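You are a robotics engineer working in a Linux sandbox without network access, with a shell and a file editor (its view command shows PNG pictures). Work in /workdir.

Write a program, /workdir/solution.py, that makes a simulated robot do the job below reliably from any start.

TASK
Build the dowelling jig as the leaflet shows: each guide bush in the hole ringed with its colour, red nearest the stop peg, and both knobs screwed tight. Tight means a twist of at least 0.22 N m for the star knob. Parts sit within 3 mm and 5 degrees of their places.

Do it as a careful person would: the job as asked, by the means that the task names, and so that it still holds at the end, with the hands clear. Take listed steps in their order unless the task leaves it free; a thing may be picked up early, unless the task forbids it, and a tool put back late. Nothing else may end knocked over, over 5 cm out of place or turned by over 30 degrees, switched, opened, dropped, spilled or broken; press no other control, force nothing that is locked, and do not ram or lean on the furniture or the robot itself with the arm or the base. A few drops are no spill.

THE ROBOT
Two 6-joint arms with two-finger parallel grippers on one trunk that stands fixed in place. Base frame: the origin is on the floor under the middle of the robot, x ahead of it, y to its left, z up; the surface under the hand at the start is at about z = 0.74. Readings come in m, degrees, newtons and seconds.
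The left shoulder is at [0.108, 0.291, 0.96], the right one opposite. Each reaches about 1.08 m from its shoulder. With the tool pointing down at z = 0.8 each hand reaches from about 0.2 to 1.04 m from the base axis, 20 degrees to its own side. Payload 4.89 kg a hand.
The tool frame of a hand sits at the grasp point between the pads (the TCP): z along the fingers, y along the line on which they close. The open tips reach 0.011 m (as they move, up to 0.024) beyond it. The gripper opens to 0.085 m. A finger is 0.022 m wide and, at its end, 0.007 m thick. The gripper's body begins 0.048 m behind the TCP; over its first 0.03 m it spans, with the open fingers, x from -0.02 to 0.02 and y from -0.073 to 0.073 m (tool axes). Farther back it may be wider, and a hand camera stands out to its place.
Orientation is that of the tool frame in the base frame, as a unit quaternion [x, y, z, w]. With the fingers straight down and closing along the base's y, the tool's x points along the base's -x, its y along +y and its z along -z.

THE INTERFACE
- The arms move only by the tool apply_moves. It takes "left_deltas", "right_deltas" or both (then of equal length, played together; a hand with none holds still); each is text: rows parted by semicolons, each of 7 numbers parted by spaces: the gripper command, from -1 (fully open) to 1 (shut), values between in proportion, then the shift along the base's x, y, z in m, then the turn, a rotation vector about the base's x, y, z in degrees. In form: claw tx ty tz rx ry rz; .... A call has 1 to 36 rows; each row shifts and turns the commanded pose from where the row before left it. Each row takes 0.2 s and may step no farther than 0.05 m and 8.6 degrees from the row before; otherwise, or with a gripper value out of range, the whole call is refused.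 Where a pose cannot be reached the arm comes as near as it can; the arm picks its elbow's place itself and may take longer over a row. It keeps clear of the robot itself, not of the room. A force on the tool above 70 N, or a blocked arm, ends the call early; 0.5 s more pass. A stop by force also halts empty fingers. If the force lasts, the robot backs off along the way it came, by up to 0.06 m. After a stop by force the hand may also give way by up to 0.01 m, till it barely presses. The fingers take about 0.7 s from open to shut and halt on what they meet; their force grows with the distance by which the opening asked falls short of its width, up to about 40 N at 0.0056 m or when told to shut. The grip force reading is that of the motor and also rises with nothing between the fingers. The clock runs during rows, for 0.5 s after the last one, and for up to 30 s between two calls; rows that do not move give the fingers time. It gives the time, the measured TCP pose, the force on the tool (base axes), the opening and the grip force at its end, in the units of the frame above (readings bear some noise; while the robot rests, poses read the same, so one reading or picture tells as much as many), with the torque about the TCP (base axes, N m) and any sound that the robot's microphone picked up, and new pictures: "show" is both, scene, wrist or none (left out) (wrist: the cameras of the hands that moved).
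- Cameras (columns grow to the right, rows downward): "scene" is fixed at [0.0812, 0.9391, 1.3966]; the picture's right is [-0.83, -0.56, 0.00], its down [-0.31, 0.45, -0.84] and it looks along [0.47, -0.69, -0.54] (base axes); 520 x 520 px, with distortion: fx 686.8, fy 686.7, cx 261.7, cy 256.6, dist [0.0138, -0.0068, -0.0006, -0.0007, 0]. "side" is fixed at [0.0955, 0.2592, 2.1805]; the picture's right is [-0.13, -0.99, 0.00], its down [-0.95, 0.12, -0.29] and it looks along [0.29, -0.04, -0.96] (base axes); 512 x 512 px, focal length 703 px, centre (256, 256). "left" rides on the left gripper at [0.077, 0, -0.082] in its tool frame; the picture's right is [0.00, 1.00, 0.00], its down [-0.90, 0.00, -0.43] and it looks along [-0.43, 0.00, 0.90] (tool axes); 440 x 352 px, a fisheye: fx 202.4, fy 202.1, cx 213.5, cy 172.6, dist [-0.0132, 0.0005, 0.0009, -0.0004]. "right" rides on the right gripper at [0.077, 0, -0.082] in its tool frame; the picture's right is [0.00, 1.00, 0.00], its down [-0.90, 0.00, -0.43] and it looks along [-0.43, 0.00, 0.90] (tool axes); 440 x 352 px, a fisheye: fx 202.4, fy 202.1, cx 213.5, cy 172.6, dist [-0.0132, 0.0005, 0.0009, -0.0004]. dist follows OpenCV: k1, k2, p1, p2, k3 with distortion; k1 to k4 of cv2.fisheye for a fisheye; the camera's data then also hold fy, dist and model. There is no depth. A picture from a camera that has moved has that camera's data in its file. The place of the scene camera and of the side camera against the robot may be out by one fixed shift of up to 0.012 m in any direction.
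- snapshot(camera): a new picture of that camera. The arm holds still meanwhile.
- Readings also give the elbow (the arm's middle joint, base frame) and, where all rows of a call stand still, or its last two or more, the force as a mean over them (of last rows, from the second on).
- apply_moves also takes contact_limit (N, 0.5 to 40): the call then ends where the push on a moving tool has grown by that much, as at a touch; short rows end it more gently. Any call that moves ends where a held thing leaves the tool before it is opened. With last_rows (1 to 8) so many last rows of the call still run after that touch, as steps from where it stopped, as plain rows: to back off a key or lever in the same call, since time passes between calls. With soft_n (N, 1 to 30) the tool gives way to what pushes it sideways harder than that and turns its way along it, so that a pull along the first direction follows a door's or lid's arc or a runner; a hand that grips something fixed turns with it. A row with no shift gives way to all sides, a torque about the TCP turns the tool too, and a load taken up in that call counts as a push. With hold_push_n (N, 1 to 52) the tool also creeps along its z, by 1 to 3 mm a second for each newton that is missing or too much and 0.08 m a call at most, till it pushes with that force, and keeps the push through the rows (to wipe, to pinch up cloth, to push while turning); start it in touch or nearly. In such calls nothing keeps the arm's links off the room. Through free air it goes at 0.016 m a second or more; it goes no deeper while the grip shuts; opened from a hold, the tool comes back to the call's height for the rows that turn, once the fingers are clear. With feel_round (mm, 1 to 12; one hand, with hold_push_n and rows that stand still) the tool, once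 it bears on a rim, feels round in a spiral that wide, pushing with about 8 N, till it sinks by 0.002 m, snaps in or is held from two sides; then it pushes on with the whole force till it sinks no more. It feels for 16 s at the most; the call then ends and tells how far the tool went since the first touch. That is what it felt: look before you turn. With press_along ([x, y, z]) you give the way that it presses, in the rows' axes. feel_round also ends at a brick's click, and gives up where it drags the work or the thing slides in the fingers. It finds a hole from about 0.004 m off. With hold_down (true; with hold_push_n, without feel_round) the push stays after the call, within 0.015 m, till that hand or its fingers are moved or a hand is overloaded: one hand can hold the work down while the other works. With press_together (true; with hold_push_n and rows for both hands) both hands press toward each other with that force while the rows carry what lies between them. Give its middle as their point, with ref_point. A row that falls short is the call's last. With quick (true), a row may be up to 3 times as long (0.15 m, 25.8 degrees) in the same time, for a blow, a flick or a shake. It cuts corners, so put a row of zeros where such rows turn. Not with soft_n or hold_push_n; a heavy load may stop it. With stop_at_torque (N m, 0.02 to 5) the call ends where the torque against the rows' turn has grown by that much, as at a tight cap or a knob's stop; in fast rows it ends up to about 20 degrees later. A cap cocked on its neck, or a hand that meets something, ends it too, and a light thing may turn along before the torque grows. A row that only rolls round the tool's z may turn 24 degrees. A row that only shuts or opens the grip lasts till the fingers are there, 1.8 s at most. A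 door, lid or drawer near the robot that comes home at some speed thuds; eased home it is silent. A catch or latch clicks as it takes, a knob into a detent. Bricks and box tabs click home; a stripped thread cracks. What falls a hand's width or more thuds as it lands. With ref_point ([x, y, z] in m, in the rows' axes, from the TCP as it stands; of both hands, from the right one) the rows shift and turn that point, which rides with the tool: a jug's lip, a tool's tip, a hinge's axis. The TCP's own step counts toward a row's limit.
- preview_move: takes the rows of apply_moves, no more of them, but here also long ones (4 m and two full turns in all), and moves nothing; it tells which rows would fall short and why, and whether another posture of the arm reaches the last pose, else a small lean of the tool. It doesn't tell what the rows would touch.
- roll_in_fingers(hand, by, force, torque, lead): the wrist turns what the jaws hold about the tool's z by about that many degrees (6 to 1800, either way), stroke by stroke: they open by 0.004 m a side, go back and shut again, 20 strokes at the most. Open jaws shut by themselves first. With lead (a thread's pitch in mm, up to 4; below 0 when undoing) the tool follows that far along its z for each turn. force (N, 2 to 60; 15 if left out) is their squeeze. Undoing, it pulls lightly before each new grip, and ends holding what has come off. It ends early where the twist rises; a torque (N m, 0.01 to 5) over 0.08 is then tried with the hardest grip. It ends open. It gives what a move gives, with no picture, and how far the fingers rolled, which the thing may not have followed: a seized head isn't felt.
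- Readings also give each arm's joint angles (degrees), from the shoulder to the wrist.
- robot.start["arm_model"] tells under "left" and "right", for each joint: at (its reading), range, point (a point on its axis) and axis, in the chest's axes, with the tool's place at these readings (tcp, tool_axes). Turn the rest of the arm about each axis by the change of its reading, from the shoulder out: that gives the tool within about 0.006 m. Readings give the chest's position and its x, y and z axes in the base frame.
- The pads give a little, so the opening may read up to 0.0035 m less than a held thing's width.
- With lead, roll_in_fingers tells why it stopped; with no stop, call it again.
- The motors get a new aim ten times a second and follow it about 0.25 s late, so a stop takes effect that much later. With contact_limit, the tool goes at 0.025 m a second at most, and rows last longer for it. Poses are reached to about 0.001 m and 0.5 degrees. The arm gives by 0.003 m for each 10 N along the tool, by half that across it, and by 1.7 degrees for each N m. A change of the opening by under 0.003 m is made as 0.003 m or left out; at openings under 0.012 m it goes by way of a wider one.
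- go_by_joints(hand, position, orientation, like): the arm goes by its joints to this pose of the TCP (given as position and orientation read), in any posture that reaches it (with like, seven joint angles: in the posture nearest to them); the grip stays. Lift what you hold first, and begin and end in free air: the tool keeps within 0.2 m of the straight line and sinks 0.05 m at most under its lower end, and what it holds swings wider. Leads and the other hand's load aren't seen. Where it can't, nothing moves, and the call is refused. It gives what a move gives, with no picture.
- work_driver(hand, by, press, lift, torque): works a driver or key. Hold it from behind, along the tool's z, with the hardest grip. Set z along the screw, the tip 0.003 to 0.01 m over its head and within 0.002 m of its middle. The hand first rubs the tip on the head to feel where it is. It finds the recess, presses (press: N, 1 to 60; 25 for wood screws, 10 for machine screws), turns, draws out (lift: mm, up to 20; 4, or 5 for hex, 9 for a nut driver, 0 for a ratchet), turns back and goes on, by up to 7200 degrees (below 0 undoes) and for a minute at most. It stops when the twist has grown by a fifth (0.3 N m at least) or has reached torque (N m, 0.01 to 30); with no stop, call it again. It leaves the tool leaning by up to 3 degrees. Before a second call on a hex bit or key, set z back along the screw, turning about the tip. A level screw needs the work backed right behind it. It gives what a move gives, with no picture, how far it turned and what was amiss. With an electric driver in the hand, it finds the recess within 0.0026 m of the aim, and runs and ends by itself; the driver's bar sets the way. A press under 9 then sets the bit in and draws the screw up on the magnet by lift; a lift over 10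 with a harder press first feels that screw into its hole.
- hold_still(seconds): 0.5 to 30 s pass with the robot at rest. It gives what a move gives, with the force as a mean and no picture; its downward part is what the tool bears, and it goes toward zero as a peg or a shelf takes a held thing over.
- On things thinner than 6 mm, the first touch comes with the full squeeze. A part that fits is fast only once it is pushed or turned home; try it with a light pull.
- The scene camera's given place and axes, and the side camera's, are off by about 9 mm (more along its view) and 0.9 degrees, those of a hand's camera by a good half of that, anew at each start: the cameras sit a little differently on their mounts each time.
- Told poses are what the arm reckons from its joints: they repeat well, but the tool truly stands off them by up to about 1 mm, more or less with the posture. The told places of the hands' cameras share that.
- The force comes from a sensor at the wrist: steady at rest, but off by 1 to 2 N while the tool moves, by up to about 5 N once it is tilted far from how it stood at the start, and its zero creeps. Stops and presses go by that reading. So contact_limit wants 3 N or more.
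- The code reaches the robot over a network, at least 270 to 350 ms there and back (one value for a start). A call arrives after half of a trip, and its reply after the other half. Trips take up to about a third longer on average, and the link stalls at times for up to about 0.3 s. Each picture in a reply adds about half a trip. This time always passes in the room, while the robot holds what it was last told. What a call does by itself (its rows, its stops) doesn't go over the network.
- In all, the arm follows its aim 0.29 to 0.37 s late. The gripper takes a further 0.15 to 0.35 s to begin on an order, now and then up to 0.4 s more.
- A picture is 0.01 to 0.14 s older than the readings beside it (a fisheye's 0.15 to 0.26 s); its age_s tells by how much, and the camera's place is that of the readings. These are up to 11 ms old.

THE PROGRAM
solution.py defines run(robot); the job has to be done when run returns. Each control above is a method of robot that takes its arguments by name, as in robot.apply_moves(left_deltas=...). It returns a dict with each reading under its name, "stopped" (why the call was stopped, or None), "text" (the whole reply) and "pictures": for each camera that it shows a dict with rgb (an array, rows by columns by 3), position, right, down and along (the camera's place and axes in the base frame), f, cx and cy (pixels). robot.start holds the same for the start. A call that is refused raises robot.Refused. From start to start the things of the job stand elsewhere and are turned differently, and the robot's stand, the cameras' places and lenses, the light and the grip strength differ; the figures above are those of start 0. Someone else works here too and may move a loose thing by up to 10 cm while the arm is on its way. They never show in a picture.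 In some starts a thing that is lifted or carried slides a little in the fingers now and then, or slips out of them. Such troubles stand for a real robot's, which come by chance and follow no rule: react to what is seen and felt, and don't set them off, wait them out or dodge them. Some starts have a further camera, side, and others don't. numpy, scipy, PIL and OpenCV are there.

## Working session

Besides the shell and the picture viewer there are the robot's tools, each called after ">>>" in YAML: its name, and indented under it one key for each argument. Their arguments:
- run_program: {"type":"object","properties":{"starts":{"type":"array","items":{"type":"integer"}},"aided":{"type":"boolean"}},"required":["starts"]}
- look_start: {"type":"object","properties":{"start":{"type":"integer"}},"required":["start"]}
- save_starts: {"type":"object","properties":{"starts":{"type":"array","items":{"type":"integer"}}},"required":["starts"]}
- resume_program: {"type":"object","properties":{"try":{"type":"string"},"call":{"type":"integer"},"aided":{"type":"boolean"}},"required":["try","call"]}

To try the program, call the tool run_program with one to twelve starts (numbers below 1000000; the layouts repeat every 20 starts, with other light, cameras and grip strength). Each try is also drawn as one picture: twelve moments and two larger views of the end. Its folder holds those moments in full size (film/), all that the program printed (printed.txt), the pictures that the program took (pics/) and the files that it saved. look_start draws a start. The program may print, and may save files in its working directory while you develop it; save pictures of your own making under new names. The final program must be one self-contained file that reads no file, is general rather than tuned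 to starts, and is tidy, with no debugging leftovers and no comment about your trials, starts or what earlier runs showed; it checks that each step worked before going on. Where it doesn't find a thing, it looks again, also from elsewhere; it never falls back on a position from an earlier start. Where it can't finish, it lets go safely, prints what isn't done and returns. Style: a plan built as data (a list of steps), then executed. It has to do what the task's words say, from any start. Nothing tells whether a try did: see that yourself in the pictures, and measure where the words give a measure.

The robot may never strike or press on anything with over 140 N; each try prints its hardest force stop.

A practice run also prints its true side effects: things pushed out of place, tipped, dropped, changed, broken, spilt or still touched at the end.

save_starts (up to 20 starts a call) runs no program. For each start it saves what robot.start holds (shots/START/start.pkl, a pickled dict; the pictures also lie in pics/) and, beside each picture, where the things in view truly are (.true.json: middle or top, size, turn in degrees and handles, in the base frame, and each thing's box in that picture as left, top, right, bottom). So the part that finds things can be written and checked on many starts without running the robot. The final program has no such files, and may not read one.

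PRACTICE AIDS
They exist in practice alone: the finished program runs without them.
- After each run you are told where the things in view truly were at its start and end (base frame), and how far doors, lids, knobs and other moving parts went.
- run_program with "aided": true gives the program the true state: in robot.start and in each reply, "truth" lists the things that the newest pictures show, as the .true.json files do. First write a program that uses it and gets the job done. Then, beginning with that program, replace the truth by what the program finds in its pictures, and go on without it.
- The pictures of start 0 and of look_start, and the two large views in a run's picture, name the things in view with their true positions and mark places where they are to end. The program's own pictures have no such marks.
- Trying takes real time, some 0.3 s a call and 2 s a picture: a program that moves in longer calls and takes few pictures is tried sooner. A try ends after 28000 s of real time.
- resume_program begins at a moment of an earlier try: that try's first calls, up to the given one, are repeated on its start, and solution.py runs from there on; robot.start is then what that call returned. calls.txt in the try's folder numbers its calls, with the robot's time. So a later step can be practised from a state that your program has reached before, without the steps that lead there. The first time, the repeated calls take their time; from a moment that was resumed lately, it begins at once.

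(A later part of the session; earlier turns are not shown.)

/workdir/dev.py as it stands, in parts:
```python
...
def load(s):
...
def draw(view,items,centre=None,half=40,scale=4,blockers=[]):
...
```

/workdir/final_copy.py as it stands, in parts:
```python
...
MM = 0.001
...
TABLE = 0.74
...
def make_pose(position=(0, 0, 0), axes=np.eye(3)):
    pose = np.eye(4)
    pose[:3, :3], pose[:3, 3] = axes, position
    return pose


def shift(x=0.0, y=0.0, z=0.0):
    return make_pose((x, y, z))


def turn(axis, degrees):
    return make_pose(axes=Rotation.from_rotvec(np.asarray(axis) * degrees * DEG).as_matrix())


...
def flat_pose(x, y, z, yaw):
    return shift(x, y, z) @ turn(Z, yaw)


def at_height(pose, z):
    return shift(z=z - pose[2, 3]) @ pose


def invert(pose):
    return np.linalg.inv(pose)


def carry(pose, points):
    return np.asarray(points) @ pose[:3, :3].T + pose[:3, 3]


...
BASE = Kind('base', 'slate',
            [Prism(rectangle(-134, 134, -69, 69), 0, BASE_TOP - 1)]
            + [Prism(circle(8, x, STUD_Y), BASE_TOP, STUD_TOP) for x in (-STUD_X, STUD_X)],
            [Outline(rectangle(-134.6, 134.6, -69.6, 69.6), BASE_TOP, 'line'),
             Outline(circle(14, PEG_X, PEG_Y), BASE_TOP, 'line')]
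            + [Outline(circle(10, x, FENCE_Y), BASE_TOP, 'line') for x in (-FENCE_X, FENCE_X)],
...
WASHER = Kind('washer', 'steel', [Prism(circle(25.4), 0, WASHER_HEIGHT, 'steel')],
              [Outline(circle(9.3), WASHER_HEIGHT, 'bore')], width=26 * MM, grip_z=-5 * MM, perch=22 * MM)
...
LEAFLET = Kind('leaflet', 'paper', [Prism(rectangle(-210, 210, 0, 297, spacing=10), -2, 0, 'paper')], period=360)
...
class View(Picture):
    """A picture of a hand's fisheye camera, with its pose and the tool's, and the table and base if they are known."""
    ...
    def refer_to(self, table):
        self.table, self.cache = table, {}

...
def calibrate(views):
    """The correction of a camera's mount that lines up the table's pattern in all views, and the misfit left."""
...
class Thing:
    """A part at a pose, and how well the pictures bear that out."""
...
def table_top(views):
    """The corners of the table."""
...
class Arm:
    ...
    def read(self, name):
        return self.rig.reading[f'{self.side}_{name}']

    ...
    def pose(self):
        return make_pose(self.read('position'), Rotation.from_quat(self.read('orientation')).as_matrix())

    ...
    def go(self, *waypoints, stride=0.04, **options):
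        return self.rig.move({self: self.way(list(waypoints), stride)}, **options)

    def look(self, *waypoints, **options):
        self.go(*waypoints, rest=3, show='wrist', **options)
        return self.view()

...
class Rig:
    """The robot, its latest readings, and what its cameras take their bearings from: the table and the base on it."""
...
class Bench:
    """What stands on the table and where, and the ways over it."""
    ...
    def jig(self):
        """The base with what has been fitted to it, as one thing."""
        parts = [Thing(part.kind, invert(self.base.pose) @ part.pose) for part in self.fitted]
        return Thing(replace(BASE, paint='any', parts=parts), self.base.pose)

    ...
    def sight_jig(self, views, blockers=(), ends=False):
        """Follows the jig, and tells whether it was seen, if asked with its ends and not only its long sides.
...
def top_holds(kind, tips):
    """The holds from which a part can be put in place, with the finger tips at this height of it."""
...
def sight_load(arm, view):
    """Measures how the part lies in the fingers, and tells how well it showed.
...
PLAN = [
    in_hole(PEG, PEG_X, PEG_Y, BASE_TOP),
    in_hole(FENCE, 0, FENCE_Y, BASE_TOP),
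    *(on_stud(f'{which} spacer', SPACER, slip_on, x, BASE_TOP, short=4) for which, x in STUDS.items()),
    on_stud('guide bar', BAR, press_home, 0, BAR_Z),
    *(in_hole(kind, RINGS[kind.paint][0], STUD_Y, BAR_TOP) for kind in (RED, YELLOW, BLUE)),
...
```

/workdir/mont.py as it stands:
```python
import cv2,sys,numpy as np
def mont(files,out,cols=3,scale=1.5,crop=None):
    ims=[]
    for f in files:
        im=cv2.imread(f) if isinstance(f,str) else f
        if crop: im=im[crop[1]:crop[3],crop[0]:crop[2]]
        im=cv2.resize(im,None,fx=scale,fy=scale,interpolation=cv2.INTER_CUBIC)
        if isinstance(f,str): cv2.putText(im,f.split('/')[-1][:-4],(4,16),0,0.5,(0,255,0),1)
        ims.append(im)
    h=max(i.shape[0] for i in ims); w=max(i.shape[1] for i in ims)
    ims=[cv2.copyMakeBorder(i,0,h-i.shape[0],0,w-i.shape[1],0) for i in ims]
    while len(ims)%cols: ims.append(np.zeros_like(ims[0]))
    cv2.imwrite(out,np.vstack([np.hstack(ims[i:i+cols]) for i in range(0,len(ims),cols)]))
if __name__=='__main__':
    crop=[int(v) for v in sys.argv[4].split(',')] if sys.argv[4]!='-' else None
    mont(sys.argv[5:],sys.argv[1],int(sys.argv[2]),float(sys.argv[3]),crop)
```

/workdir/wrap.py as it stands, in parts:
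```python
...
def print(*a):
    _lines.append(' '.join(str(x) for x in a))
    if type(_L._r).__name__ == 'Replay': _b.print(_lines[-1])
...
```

View /workdir/v/m.png

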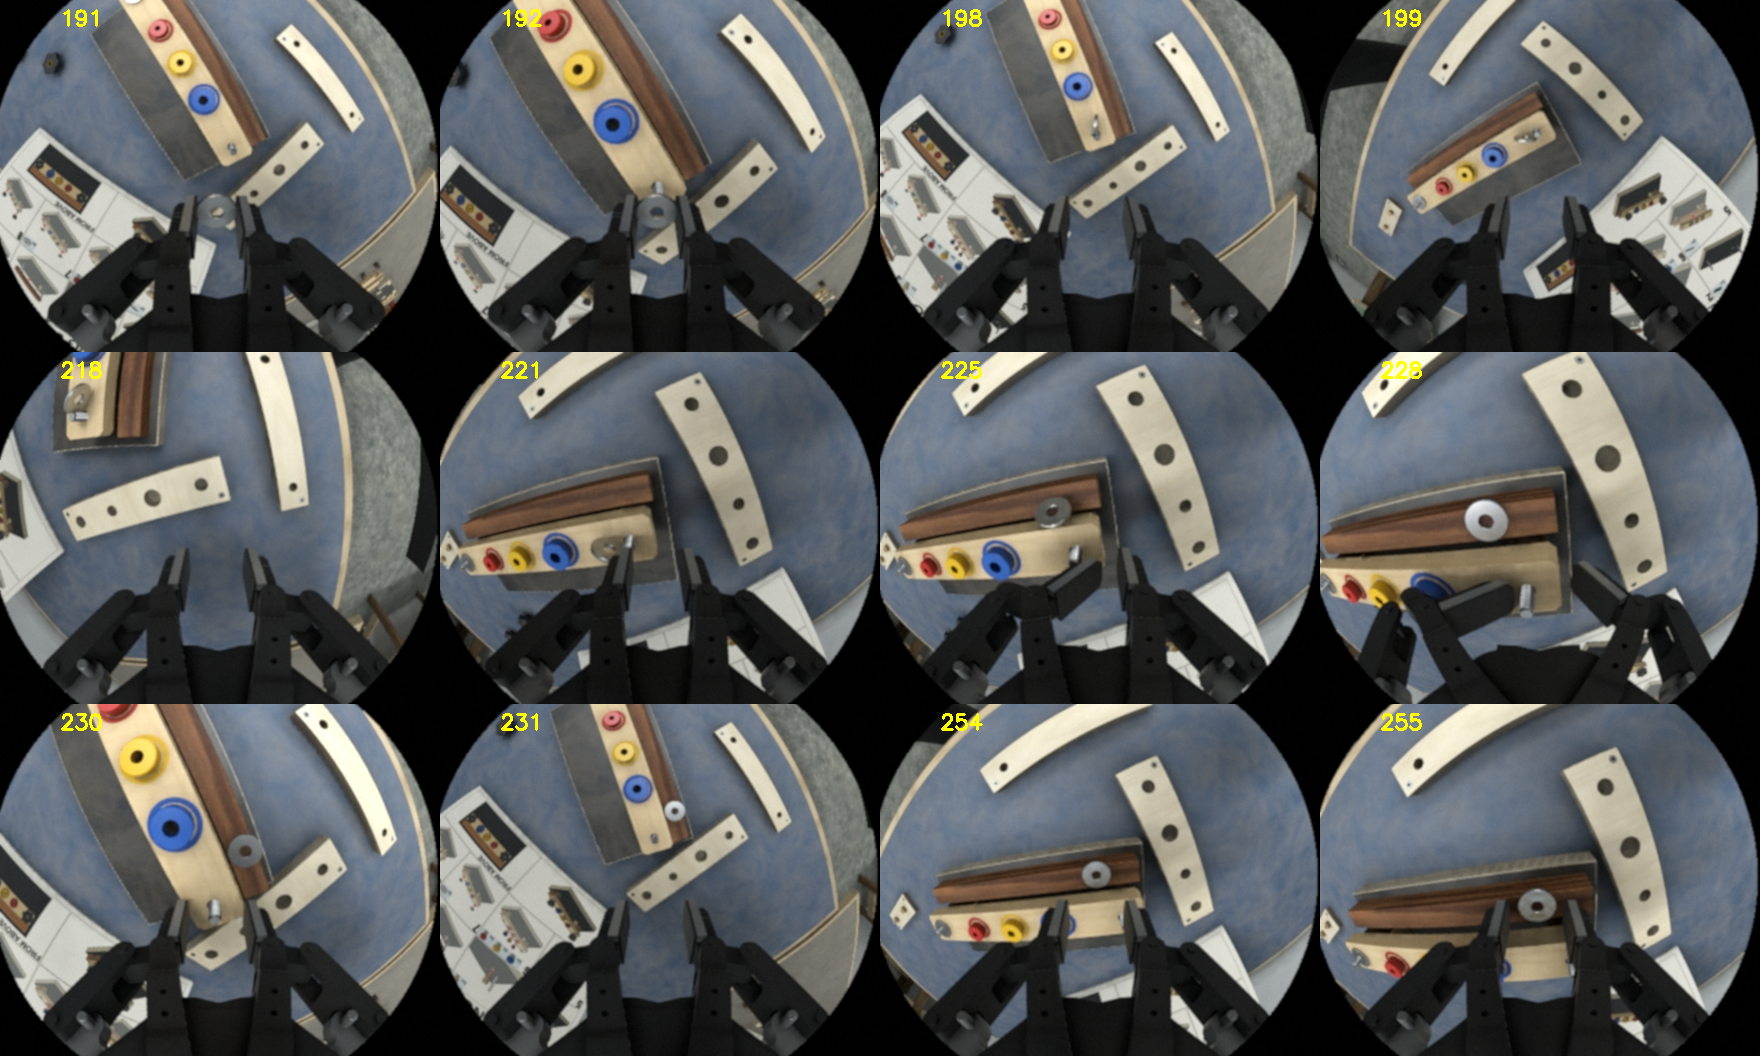

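```bash
cd /workdir; sed -n '148,166p' runs/039_start300/calls.txt | tr '\n' '|'; cat > solution.py <<'EOF'
def run(robot):
    def tell(r): print([l[:170] for l in r['text'].split('\n') if not l.startswith(('right', 'chest', 'left_joint', 'left_elbow', 'left joints'))])
    tell(robot.start)
EOF
```

```text
148 493.8 s apply_moves|149 498.9 s apply_moves|150 499.2 s preview_move|151 504.8 s apply_moves|152 506.9 s apply_moves|153 509.1 s apply_moves|154 511.4 s apply_moves|155 513.3 s apply_moves|156 518.7 s apply_moves|157 521.5 s apply_moves|158 523.9 s apply_moves|159 525.7 s apply_moves|160 527.1 s apply_moves|161 529.5 s apply_moves|162 531.9 s apply_moves|163 534.5 s apply_moves|164 538.9 s apply_moves|165 542.4 s apply_moves|166 545.7 s apply_moves|
```

>>> resume_program:
  try: "039_start300"
  call: 159
  aided: true

```text
start 300: the program ran to its end; ended at 526 s after 0 calls; force stops 0; side effects: dowel washer is still touched; picture: runs/040_start300/film.png
truly, at the start (base frame, m): black jig base middle [0.581, 0.124, 0.787], turned 71.0 degrees; stop peg middle [0.474, 0.481, 0.758], turned -26.0 degrees; cherry fence middle [0.4, 0.228, 0.751], turned 100.0 degrees; red guide bush middle [0.748, 0.067, 0.753], turned -166.0 degrees; yellow guide bush middle [0.5, 0.379, 0.753], turned 116.0 degrees; blue guide bush middle [0.559, 0.43, 0.753], turned -159.0 degrees; maple guide bar middle [0.656, 0.492, 0.749], turned 74.0 degrees; walnut spacer middle [0.585, -0.206, 0.757], turned 157.0 degrees; wide washer middle [0.47, -0.123, 0.763], turned -90.0 degrees; walnut spacer middle [0.364, -0.015, 0.757], turned 139.0 degrees; wide washer middle [0.47, -0.187, 0.763], turned -90.0 degrees; star knob middle [0.708,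 -0.199, 0.751], turned -127.0 degrees; star knob middle [0.679, -0.078, 0.751], turned 61.0 degrees; dowelling jig leaflet middle [0.885, 0.161, 0.873], turned -86.0 degrees
truly, at the end (base frame, m): black jig base middle [0.581, 0.123, 0.787], turned 71.0 degrees; stop peg middle [0.542, 0.061, 0.768], turned -150.0 degrees; cherry fence middle [0.534, 0.14, 0.771], turned -109.0 degrees; red guide bush middle [0.547, 0.086, 0.814], turned 174.0 degrees; yellow guide bush middle [0.562, 0.129, 0.814], turned 97.0 degrees; blue guide bush middle [0.577, 0.171, 0.814], turned -117.0 degrees; maple guide bar middle [0.562, 0.129, 0.807], turned 71.0 degrees; walnut spacer middle [0.596, 0.229, 0.781], turned 175.0 degrees; wide washer middle [0.527, 0.03, 0.818], turned -109.0 degrees; walnut spacer middle [0.527, 0.03, 0.781], turned 167.0 degrees; wide washer middle [0.596, 0.226, 0.834], turned 11.0 degrees; star knob middle [0.708, -0.199, 0.751], turned -127.0 degrees; star knob middle [0.679, -0.078, 0.751], turned 61.0 degrees; dowelling jig leaflet middle [0.885, 0.161, 0.873], turned -86.0 degrees
['t: 525.7', 'left_position: [0.5964, 0.2271, 0.8511]', 'left_orientation: [-0.351, 0.936, 0.0, -0.004]', 'left_force: [0.2, -0.3, 0.0]', 'left_wrist_torque: [0.04, 0.05, 0.01]', 'left_grip_width: 0.0259', 'left_grasp_force: 20.4', "stopped in row 5 (left hand): the force on the tool changed by as much as was asked; the commanded pose now lies on the row's line, as far along as the tool got"]
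```

```bash
cd /workdir; cat runs/039_start300/pics/192_left.json | head -c 900; echo; ls runs/039_start300/pics/*.json | sed 's/.*\///; s/.json//' | head -30 | tr '\n' ' '; python3 - <<'EOF'
from dev import *
L=pickle.load(open('runs/038_start222/log.pkl','rb'))
r=L[5][2]
for h in ('left','right'):
    p=r['pictures'][h]; tool=make_pose(r[h+'_position'],Rotation.from_quat(r[h+'_orientation']).as_matrix())
    cam=make_pose(p['position'],np.array([p['right'],p['down'],p['along']]).T)
    np.set_printoptions(precision=5); print(invert(tool)@cam)
L=pickle.load(open('runs/038_start227/log.pkl','rb'))
r=L[5][2]
for h in ('left',):
    p=r['pictures'][h]; tool=make_pose(r[h+'_position'],Rotation.from_quat(r[h+'_orientation']).as_matrix())
    cam=make_pose(p['position'],np.array([p['right'],p['down'],p['along']]).T)
    np.set_printoptions(precision=5); print(invert(tool)@cam)
EOF
```

```text
{"position": [0.5381, 0.1758, 0.9492], "right": [-0.653, 0.7573, 0.0015], "down": [0.6837, 0.5887, 0.4313], "along": [0.3257, 0.2828, -0.9022], "f": 202.4, "cx": 213.5, "cy": 172.6, "fy": 202.1, "dist": [-0.0132, 0.0005, 0.0009, -0.0004], "model": "fisheye", "age_s": 0.204}
000_left 000_right 000_scene 000_side 001_left 001_right 002_left 002_right 004_left 004_right 005_left 005_right 007_left 007_right 008_left 008_right 010_left 010_right 011_left 011_right 013_left 013_right 016_left 017_left 021_left 022_left 028_left 029_left 038_left 040_left [[ 0.0012  -0.90184 -0.4321   0.07666]
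 [ 1.       0.0006   0.0015  -0.0007 ]
 [-0.0011  -0.4321   0.90184 -0.08135]
 [ 0.       0.       0.       1.     ]]
[[ 0.0015  -0.90204 -0.4315   0.07707]
 [ 1.       0.001    0.00126  0.00015]
 [-0.0007  -0.4315   0.90204 -0.08295]
 [ 0.       0.       0.       1.     ]]
[[-0.0009  -0.90279 -0.43012  0.07702]
 [ 1.      -0.00034 -0.00135 -0.00089]
 [ 0.00099 -0.43012  0.90279 -0.08119]
 [ 0.       0.       0.       1.     ]]
```

```bash
cd /workdir; cat > picsv.py <<'EOF'
from dev import *
import json
NOM=make_pose((0.077,0,-0.082),Rotation.from_matrix(np.array([[0,-0.902,-0.431],[1,0,0],[0,-0.431,0.902]])).as_matrix())
def pv(d,n,h,mount=np.zeros(6),opening=0.085,table=None,base=None):
    p=json.load(open(f'/workdir/runs/{d}/pics/{n:03d}_{h}.json')); p['rgb']=cv2.imread(f'/workdir/runs/{d}/pics/{n:03d}_{h}.png')[...,::-1]
    cam=make_pose(p['position'],Rotation.from_matrix(np.array([p['right'],p['down'],p['along']]).T).as_matrix())
    return View(p,cam@invert(NOM),opening,mount,table,base)
def survey_of(d):
    N=sorted(int(os.path.basename(f)[:3]) for f in glob.glob(f'/workdir/runs/{d}/pics/*_right.json'))[1:10]
    f=f'/workdir/v/calp_{d}.pkl'
    if not os.path.exists(f): pickle.dump({h:calibrate([pv(d,n,h) for n in N[1:]])[0] for h in('left','right')},open(f,'wb'))
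    M=pickle.load(open(f,'rb')); V=[pv(d,n,h,M[h]) for n in N for h in('left','right')]
    T=table_top(V)
    for v in V: v.refer_to(T)
    return V,M,T
EOF
cat > t57.py <<'EOF'
from picsv import *
d='039_start300'; V,M,T=survey_of(d); print(M)
class R: table=T
b=Bench(R); b.base=Thing(BASE,flat_pose(.581,.1233,TABLE,71)); b.leaflet=Thing(LEAFLET,flat_pose(.795,.155,TABLE,-86)@turn(X,62))
b.fitted=[Thing(s.kind,b.base.pose@s.seat) for s in PLAN[:9]]
import glob
N=sorted(int(os.path.basename(f)[:3]) for f in glob.glob(f'runs/{d}/pics/*_left.json')); print([n for n in N if 150<n<200])
vs=[pv(d,n,'left',M['left'],0.026,T,b.base) for n in (191,192)]
class A: load=Thing(WASHER,invert(top_holds(WASHER,WASHER.grip_z)[0].pose)); opening=.026
for v in vs:
    A.held=Thing(WASHER,v.tool@A.load.pose)
    class Arm_:
        opening=.026
        load=A.load
        @property
        def held(s): return Thing(WASHER,v.tool@s.load.pose)
    a=Arm_(); sight_load(a,v); A.load=a.load; print('held',a.held.middle/MM, v.tool[:3,3]/MM)
for use in (vs[:1],vs[1:],vs):
    b.sight_jig(use); print(carry(b.base.pose,(.105,.02,0))/MM)
ims=[draw(v,[(b.jig().kind,b.base.pose),(WASHER,v.held[0].pose)],np.array((.596,.229,.83)),80,5) for v in vs]
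cv2.imwrite('v/m.png',np.hstack(ims))
EOF
python3 t57.py
```

```text
{'left': array([-0.  ,  0.  , -0.01, -0.  ,  0.  , -0.  ]), 'right': array([ 0.  ,  0.  ,  0.  , -0.  ,  0.  ,  0.02])}
[151, 153, 154, 158, 160, 165, 166, 185, 186, 191, 192, 198, 199]
  load 0.47 [-0.01 -0.06  0.35] [ 0.01  0.01 -0.  ] 0.026
held [614.74 219.79 921.32] [614.71 219.8  938.96]
  load 0.58 [-0.02 -0.1  -0.09] [ 0.   -0.01 -0.  ] 0.026
held [596.45 226.12 849.66] [596.34 226.19 867.22]
  jig 0.58 [-0.33 -2.2 ] -0.18 [0.58]
[596.28 226.85 740.01]
  jig 0.65 [-0.21  0.13] -0.1 [0.64]
[596.27 226.95 740.  ]
  jig 0.61 [ 0.07 -0.03] 0.05 [0.6]
[596.24 226.94 740.  ]
```

View /workdir/v/m.png

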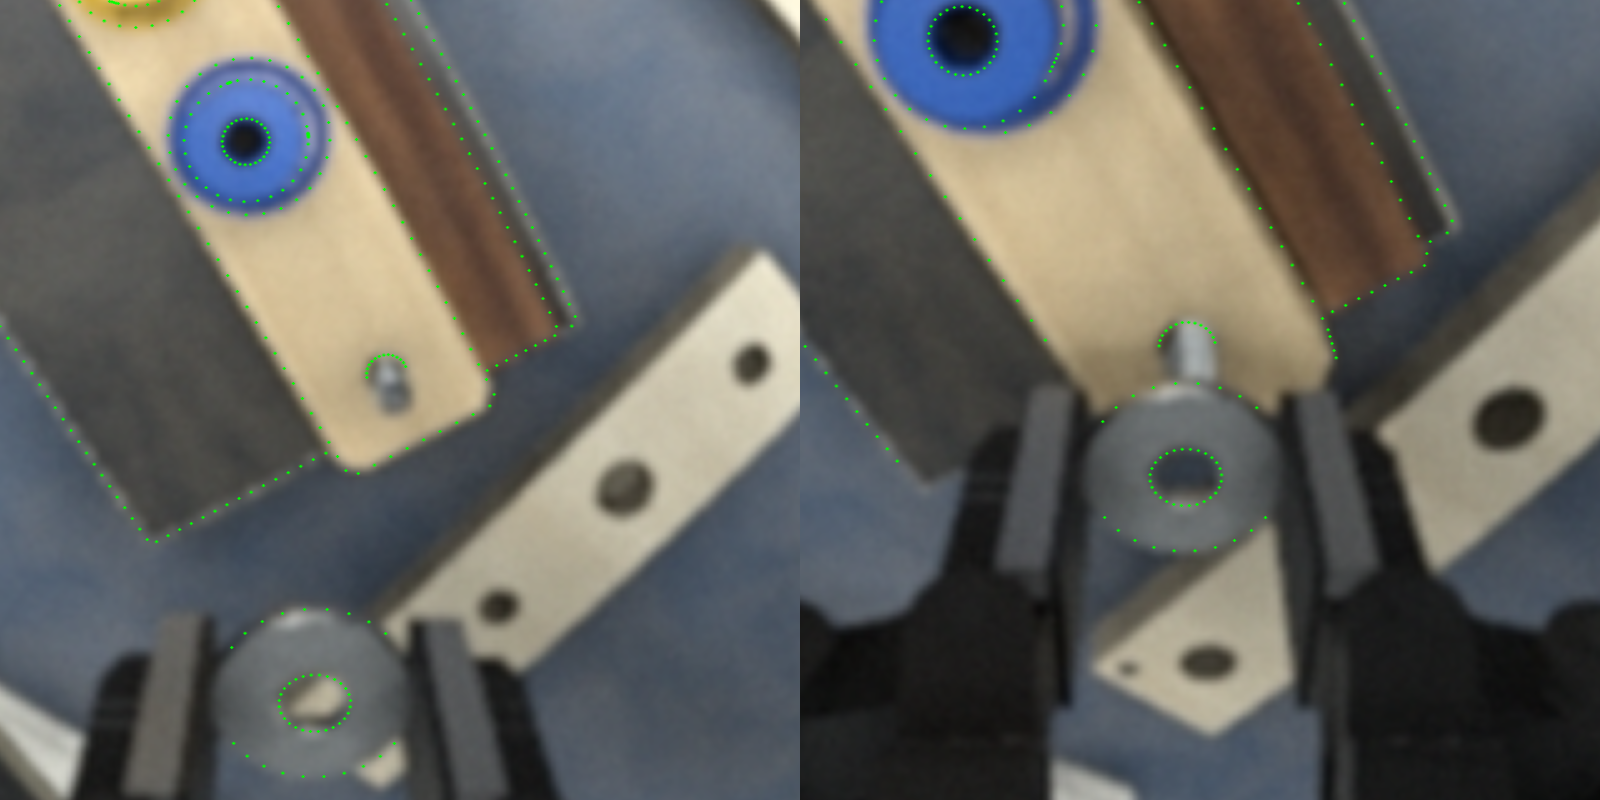

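```bash
cd /workdir; cat src/[0-9]*.py | grep -v '# DEV$' > solution.py; cat >> solution.py <<'EOF'
def run(robot):
    np.set_printoptions(precision=2, suppress=True)
    rig = Rig(robot); arm = rig.left; arm.asked_opening = 0
    def tell(w):
        r = rig.reading
        print(w, arm.pose[:3, 3] / MM, r['left_force'], round(arm.opening / MM, 1), str(r['stopped'])[:50], [t for t in r.get('truth', []) if 'washer' in t['name'] and t['centre'][1] > 0.2] if r['pictures'] else '')
    arm.look(); tell('now')
    start = arm.pose
    for dy in (1, 2, 3):
        arm.go(shift(z=3 * MM) @ arm.pose, stride=0.003); arm.go(shift(0, dy * MM, 3 * MM) @ start, rest=2)
        stop = arm.go(shift(z=-10 * MM) @ arm.pose, stride=0.003, contact_limit=6); arm.look(); tell(dy)
        if not stop: break
EOF
```

```text
(no output)
```

>>> resume_program:
  try: "039_start300"
  call: 159
  aided: true

```text
start 300: the program ran to its end; ended at 541 s after 9 calls; force stops 0; side effects: dowel washer is still touched; picture: runs/041_start300/film.png
truly, at the start (base frame, m): black jig base middle [0.581, 0.124, 0.787], turned 71.0 degrees; stop peg middle [0.474, 0.481, 0.758], turned -26.0 degrees; cherry fence middle [0.4, 0.228, 0.751], turned 100.0 degrees; red guide bush middle [0.748, 0.067, 0.753], turned -166.0 degrees; yellow guide bush middle [0.5, 0.379, 0.753], turned 116.0 degrees; blue guide bush middle [0.559, 0.43, 0.753], turned -159.0 degrees; maple guide bar middle [0.656, 0.492, 0.749], turned 74.0 degrees; walnut spacer middle [0.585, -0.206, 0.757], turned 157.0 degrees; wide washer middle [0.47, -0.123, 0.763], turned -90.0 degrees; walnut spacer middle [0.364, -0.015, 0.757], turned 139.0 degrees; wide washer middle [0.47, -0.187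, 0.763], turned -90.0 degrees; star knob middle [0.708, -0.199, 0.751], turned -127.0 degrees; star knob middle [0.679, -0.078, 0.751], turned 61.0 degrees; dowelling jig leaflet middle [0.885, 0.161, 0.873], turned -86.0 degrees
truly, at the end (base frame, m): black jig base middle [0.581, 0.123, 0.787], turned 71.0 degrees; stop peg middle [0.542, 0.061, 0.768], turned -150.0 degrees; cherry fence middle [0.534, 0.14, 0.771], turned -109.0 degrees; red guide bush middle [0.547, 0.086, 0.814], turned 174.0 degrees; yellow guide bush middle [0.562, 0.129, 0.814], turned 97.0 degrees; blue guide bush middle [0.577, 0.171, 0.814], turned -117.0 degrees; maple guide bar middle [0.562, 0.129, 0.807], turned 71.0 degrees; walnut spacer middle [0.596, 0.229, 0.781], turned 175.0 degrees; wide washer middle [0.527, 0.03, 0.817], turned -109.0 degrees; walnut spacer middle [0.527, 0.03, 0.781], turned 167.0 degrees; wide washer middle [0.596, 0.228, 0.828], turned 11.0 degrees; star knob middle [0.708, -0.199, 0.751], turned -127.0 degrees; star knob middle [0.679, -0.078, 0.751], turned 61.0 degrees; dowelling jig leaflet middle [0.885, 0.161, 0.873], turned -86.0 degrees
now [596.5 227.1 851.2] [0.5, -0.1, 0.2] 25.9 None [{'name': 'wide washer', 'centre': [0.596, 0.226, 0.835], 'size': [0.026, 0.026, 0.003], 'yaw': 11.0, 'tilt': 3, 'foot_top_z': [0.832, 0.837]}]
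1 [596.7 228.7 849.8] [0.3, -0.2, 0.1] 25.9 None [{'name': 'wide washer', 'centre': [0.596, 0.228, 0.833], 'size': [0.026, 0.026, 0.003], 'yaw': 11.0, 'tilt': 4, 'foot_top_z': [0.83, 0.836]}]
2 [596.4 229.2 844.5] [0.7, -0.1, 0.2] 25.9 None [{'name': 'wide washer', 'centre': [0.596, 0.228, 0.828], 'size': [0.026, 0.026, 0.003], 'yaw': 11.0, 'tilt': 4, 'foot_top_z': [0.825, 0.831]}]
```

```bash
cd /workdir; python3 - <<'EOF'
import glob,re,collections
C=collections.Counter(); F=collections.Counter()
for f in sorted(glob.glob('runs/0[23]*/out.txt')):
    step=None; lines=open(f).read().split('\n')
    for i,l in enumerate(lines):
        m=re.match(r'^([A-Z ]+) \d+ [\d.]+$',l)
        if m: step=m.group(1).replace('FIRST ','').replace('SECOND ',''); C[step]+=1
        if l.startswith('  felt'):
            F[step]+=1
            if step in('WASHER','KNOB','SPACER'):
                a=lines[i-1]; print(f[5:18],step,a[2:32],'->',l[2:32],l[-80:])
        if 'DROP' in l and lines[i-1].startswith('  lowered'): print('!!',f,step,lines[i-1][:60],l[:100])
print(C,F)
EOF
python3 - <<'EOF'
import cv2,glob,numpy as np
fs=sorted(glob.glob('/workdir/runs/041_start300/pics/*_left.png')); print(fs[-5:])
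ims=[cv2.resize(cv2.imread(f)[160:250,170:260],None,fx=5,fy=5,interpolation=cv2.INTER_CUBIC) for f in fs[-3:]]
cv2.imwrite('/workdir/v/m.png',np.hstack(ims))
EOF
```

```text
024_start142/ SPACER lowered [ 0.03 -0.57 67.99] [- -> felt [ 0.49 -0.18 -2.21] [-0.1 0.05 -1.1 ] [-0.3, 3.9, 8.6] 0.0 0.03 ['the right tool0.0001, 0.0003, -0.0029]']
028_start200/ WASHER lowered [-0.64 -0.11 16.27] [  -> felt [-0.6  -0.47  5.77] [-0.0 07  0.14  0.47] [-0.2, -1.8, 6.7] -0.07 0.026 ['the left tool .0, 0.0004, 0.0]']
028_start200/ KNOB lowered [ 0.48  0.16 14.01] [  -> felt [0.38 0.67 8.52] [ 0.23 - .0003, -0.0005, -0.0056]', 'stopped in rowears again, or is held from two side']
028_start203/ KNOB lowered [ 0.33  0.43 14.33] [- -> felt [-0.38  0.53  8.73] [ 0.1 .0002, -0.0006, -0.0056]', 'stopped in rowears again, or is held from two side']
028_start204/ WASHER lowered [-0.04  0.19 16.25] [- -> felt [0.32 0.56 5.05] [0.21 0. 1 0.08 0.1 ] [-3.0, 3.0, 7.3] -0.08 0.026 ['the right tool0.0005, 0.0001, 0.0]']
028_start205/ KNOB lowered [-1.01  0.33 10.64] [0 -> felt [-0.02  0.65 10.45] [0.44  0.2  0.07] [0.1, 6.5, 6.6] -0.01 0.0351 ['the right tool0.0006, -0.0003, 0.0]']
028_start205/ KNOB lowered [-0.51  0.53 14.06] [  -> felt [-0.56  1.05 13.86] [ 0.8   -0.52] [-2.7, 5.6, 9.3] 0.05 0.0351 ['the right tool0.0003, 0.0002, -0.0002]']
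!! runs/028_start208/out.txt KNOB   lowered [0.08 0.01 8.41] [ 0.15 -0.21  0.02] [0.6, 0.6, -1   DROP stopped in row 3 (left hand): the force on the tool changed by as much as was asked; the comm
028_start209/ WASHER lowered [ 0.01 -0.03 15.52] [- -> felt [ 0.08 -0.44  5.32] [-0.4 -0.44 -0.67] [2.2, 1.2, 8.8] -0.11 0.026 ['the right tool0.0002, -0.0002, 0.0]']
028_start209/ WASHER lowered [ 0.08 -0.44 16.53] [0 -> felt [ 0.2  -0.4   6.83] [-0.1 -0.0003, -0.0001, -0.01]', 'stopped in rowears again, or is held from two side']
031_start208/ KNOB lowered [ 0.26  0.56 13.99] [- -> felt [0.38 1.16 8.79] [-0.21 - 0.0007, 0.0003, -0.0053]', 'stopped in rowars again, or is held from two sides']
031_start211/ SPACER lowered [-0.02  0.33 67.88] [  -> felt [-0.99  0.6   0.38] [ 0.2 .11  0.93] [-3.8, 0.5, 8.3] -0.01 0.0293 ['the right tool0.0, 0.0006, -0.0012]']
031_start212/ KNOB lowered [-0.23 -0.26 12.8 ] [0 -> felt [ 1.65 -0.44  7.51] [ 0.2 .01 -0.8 ] [1.1, 5.2, 7.4] 0.0 0.0353 ['the left tool .0021, -0.0005, -0.0003]']
031_start213/ WASHER lowered [-0.01 -0.54 14.75] [- -> felt [0.62 0.52 5.44] [0.06 0. 0.0003, 0.0004, -0.0083]', 'stopped in rowears again, or is held from two side']
031_start218/ KNOB lowered [ 0.35  0.14 13.28] [  -> felt [0.31 0.33 8.08] [ 0.15    0.0001, 0.0002, -0.005]', 'stopped in rowars again, or is held from two sides']
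033_start204/ SPACER lowered [-0.85  0.52 67.96] [  -> felt [-1.13  0.6   0.76] [0.38  0.41] [-0.2, 1.6, 6.6] -0.02 0.0299 ['the right tool0.0002, -0.0003, -0.0002]']
037_start220/ KNOB lowered [ 0.09  0.47 14.84] [0 -> felt [0.25 1.4  9.54] [-0.03   .0006, -0.0009, -0.0051]', 'stopped in rowears again, or is held from two side']
037_start220/ KNOB lowered [-0.11  0.06 21.31] [  -> felt [-4.77  5.47  7.41] [ 0.4 .0068, -0.0008, -0.0136]', 'stopped in rowars again, or is held from two sides']
038_start222/ SPACER lowered [ 0.22 -0.69 67.23] [- -> felt [ 0.02  0.9  -1.17] [ 0.3 .0014, -0.0001, -0.0684]', 'stopped in rowears again, or is held from two side']
038_start227/ WASHER lowered [-0.54  0.65 16.98] [0 -> felt [-0.74  0.48  0.67] [ 0.1 0.0005, 0.0005, -0.0161]', 'stopped in rowars again, or is held from two sides']
Counter({'SPACER': 94, 'WASHER': 63, 'KNOB': 60, 'STOP PEG': 52, 'FENCE': 48, 'GUIDE BAR': 42, 'RED BUSH': 37, 'BLUE BUSH': 37, 'YELLOW BUSH': 35}) Counter({'KNOB': 9, 'WASHER': 6, 'STOP PEG': 4, 'SPACER': 4, 'RED BUSH': 4, 'FENCE': 4, 'GUIDE BAR': 4, 'YELLOW BUSH': 3, 'BLUE BUSH': 3})
['/workdir/runs/041_start300/pics/197_left.png', '/workdir/runs/041_start300/pics/201_left.png', '/workdir/runs/041_start300/pics/205_left.png']
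```

View /workdir/v/m.png

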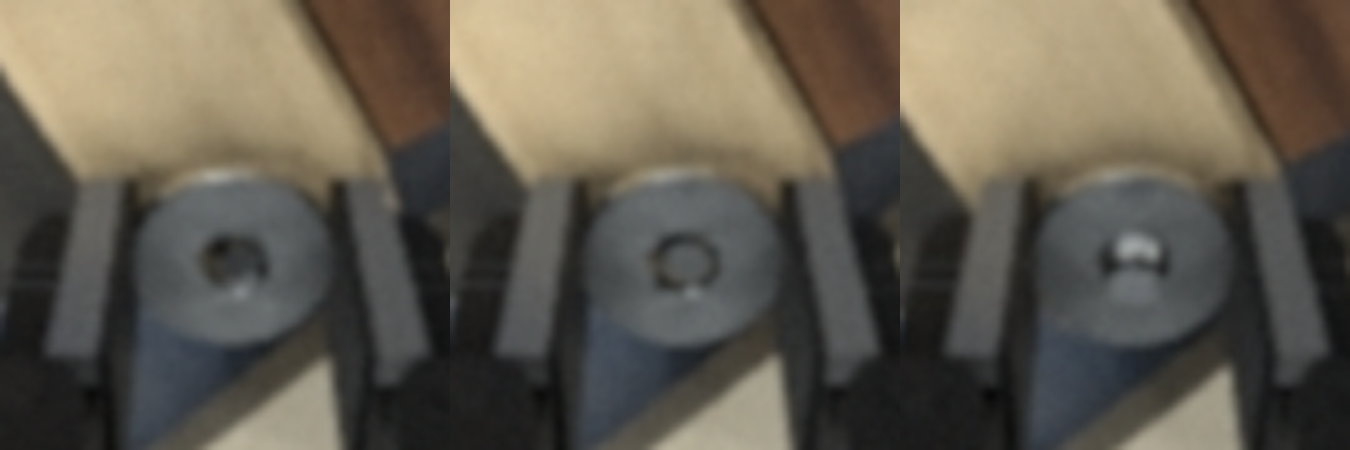

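```bash
cd /workdir; cat > mk.sh <<'EOF'
cd /workdir; cat src/[0-9]*.py | grep -v '# DEV$' > solution.py; cat >> solution.py <<'EOT'
def run(robot):
    np.set_printoptions(precision=1, suppress=True)
    rig = Rig(robot); arm = rig.left; arm.asked_opening = 0
    def tell(w):
        note = [l[:60] + l[-70:] for l in rig.reading['text'].split('\n') if not l.startswith(('left', 'right', 't:', 'chest', 'truth'))]; f = rig.reading['left_force']
        arm.look(); r = rig.reading
        print(w, arm.pose[:3, 3] / MM, f, round(arm.opening / MM, 1), [(t['centre'], t['tilt']) for t in r.get('truth', []) if 'washer' in t['name'] and t['centre'][1] > 0.15], note if w == 'felt' else '')
    start = arm.pose
EOT
cat >> solution.py
EOF
bash mk.sh <<'EOF'
    for force in (3, 5, 10):
        arm.go(rest=3, hold_push_n=force, feel_round=4); tell('felt')
        arm.go(at_height(arm.pose, start[2, 3] + 3 * MM), stride=0.003); arm.go(shift(z=3 * MM) @ start, rest=2)
        arm.go(shift(z=-10 * MM) @ arm.pose, stride=0.001, contact_limit=4); tell('back')
EOF
```

```text
(no output)
```

>>> resume_program:
  try: "039_start300"
  call: 159
  aided: true

```text
start 300: the program ran to its end; ended at 586 s after 18 calls; force stops 0; side effects: dowel washer is still touched; picture: runs/042_start300/film.png
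truly, at the start (base frame, m): black jig base middle [0.581, 0.124, 0.787], turned 71.0 degrees; stop peg middle [0.474, 0.481, 0.758], turned -26.0 degrees; cherry fence middle [0.4, 0.228, 0.751], turned 100.0 degrees; red guide bush middle [0.748, 0.067, 0.753], turned -166.0 degrees; yellow guide bush middle [0.5, 0.379, 0.753], turned 116.0 degrees; blue guide bush middle [0.559, 0.43, 0.753], turned -159.0 degrees; maple guide bar middle [0.656, 0.492, 0.749], turned 74.0 degrees; walnut spacer middle [0.585, -0.206, 0.757], turned 157.0 degrees; wide washer middle [0.47, -0.123, 0.763], turned -90.0 degrees; walnut spacer middle [0.364, -0.015, 0.757], turned 139.0 degrees; wide washer middle [0.47, -0.187, 0.763], turned -90.0 degrees; star knob middle [0.708, -0.199, 0.751], turned -127.0 degrees; star knob middle [0.679, -0.078, 0.751], turned 61.0 degrees; dowelling jig leaflet middle [0.885, 0.161, 0.873], turned -86.0 degrees
truly, at the end (base frame, m): black jig base middle [0.584, 0.119, 0.787], turned 74.0 degrees; stop peg middle [0.549, 0.054, 0.768], turned -146.0 degrees; cherry fence middle [0.536, 0.133, 0.771], turned -106.0 degrees; red guide bush middle [0.553, 0.082, 0.814], turned 176.0 degrees; yellow guide bush middle [0.566, 0.125, 0.814], turned 100.0 degrees; blue guide bush middle [0.579, 0.168, 0.814], turned -115.0 degrees; maple guide bar middle [0.566, 0.125, 0.807], turned 74.0 degrees; walnut spacer middle [0.595, 0.225, 0.781], turned 178.0 degrees; wide washer middle [0.536, 0.024, 0.818], turned -100.0 degrees; walnut spacer middle [0.536, 0.024, 0.781], turned 172.0 degrees; wide washer middle [0.594, 0.225, 0.828], turned -4.0 degrees; star knob middle [0.708, -0.199, 0.751], turned -127.0 degrees; star knob middle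 [0.679, -0.078, 0.751], turned 61.0 degrees; dowelling jig leaflet middle [0.885, 0.161, 0.873], turned -86.0 degrees
felt [596.7 228.4 839.6] [-0.1, 0.1, 1.1] 25.9 [([0.597, 0.227, 0.823], 3)] ['the left tool went since the first touch: [0.0005, 0.0012, -the left tool went since the first touch: [0.0005, 0.0012, -0.0115]', 'stopped in row 3 (left hand): it sank and bears again, or is or is held from two sides; the commanded pose is now the measured one']
back [596.8 226.9 850.6] [0.5, 0.3, 0.3] 25.9 [([0.596, 0.226, 0.834], 3)] 
felt [596.9 227.8 839.7] [-0.1, 0.5, 1.0] 25.9 [([0.597, 0.227, 0.823], 4)] ['the left tool went since the first touch: [0.0002, 0.0006, -the left tool went since the first touch: [0.0002, 0.0006, -0.0107]', 'stopped in row 3 (left hand): it sank and bears again, or is or is held from two sides; the commanded pose is now the measured one']
back [596.5 227.3 850.1] [0.6, 0.4, 0.2] 25.9 [([0.596, 0.227, 0.833], 5)] 
felt [597.3 228.1 839.6] [-1.2, 4.4, 8.4] 25.0 [([0.595, 0.226, 0.823], 2)] ['the left tool went since the first touch: [0.0004, 0.0003, 0the left tool went since the first touch: [0.0004, 0.0003, 0.0]']
back [596.3 227.4 844.1] [0.5, -0.2, 0.2] 25.0 [([0.594, 0.225, 0.828], 2)]
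```

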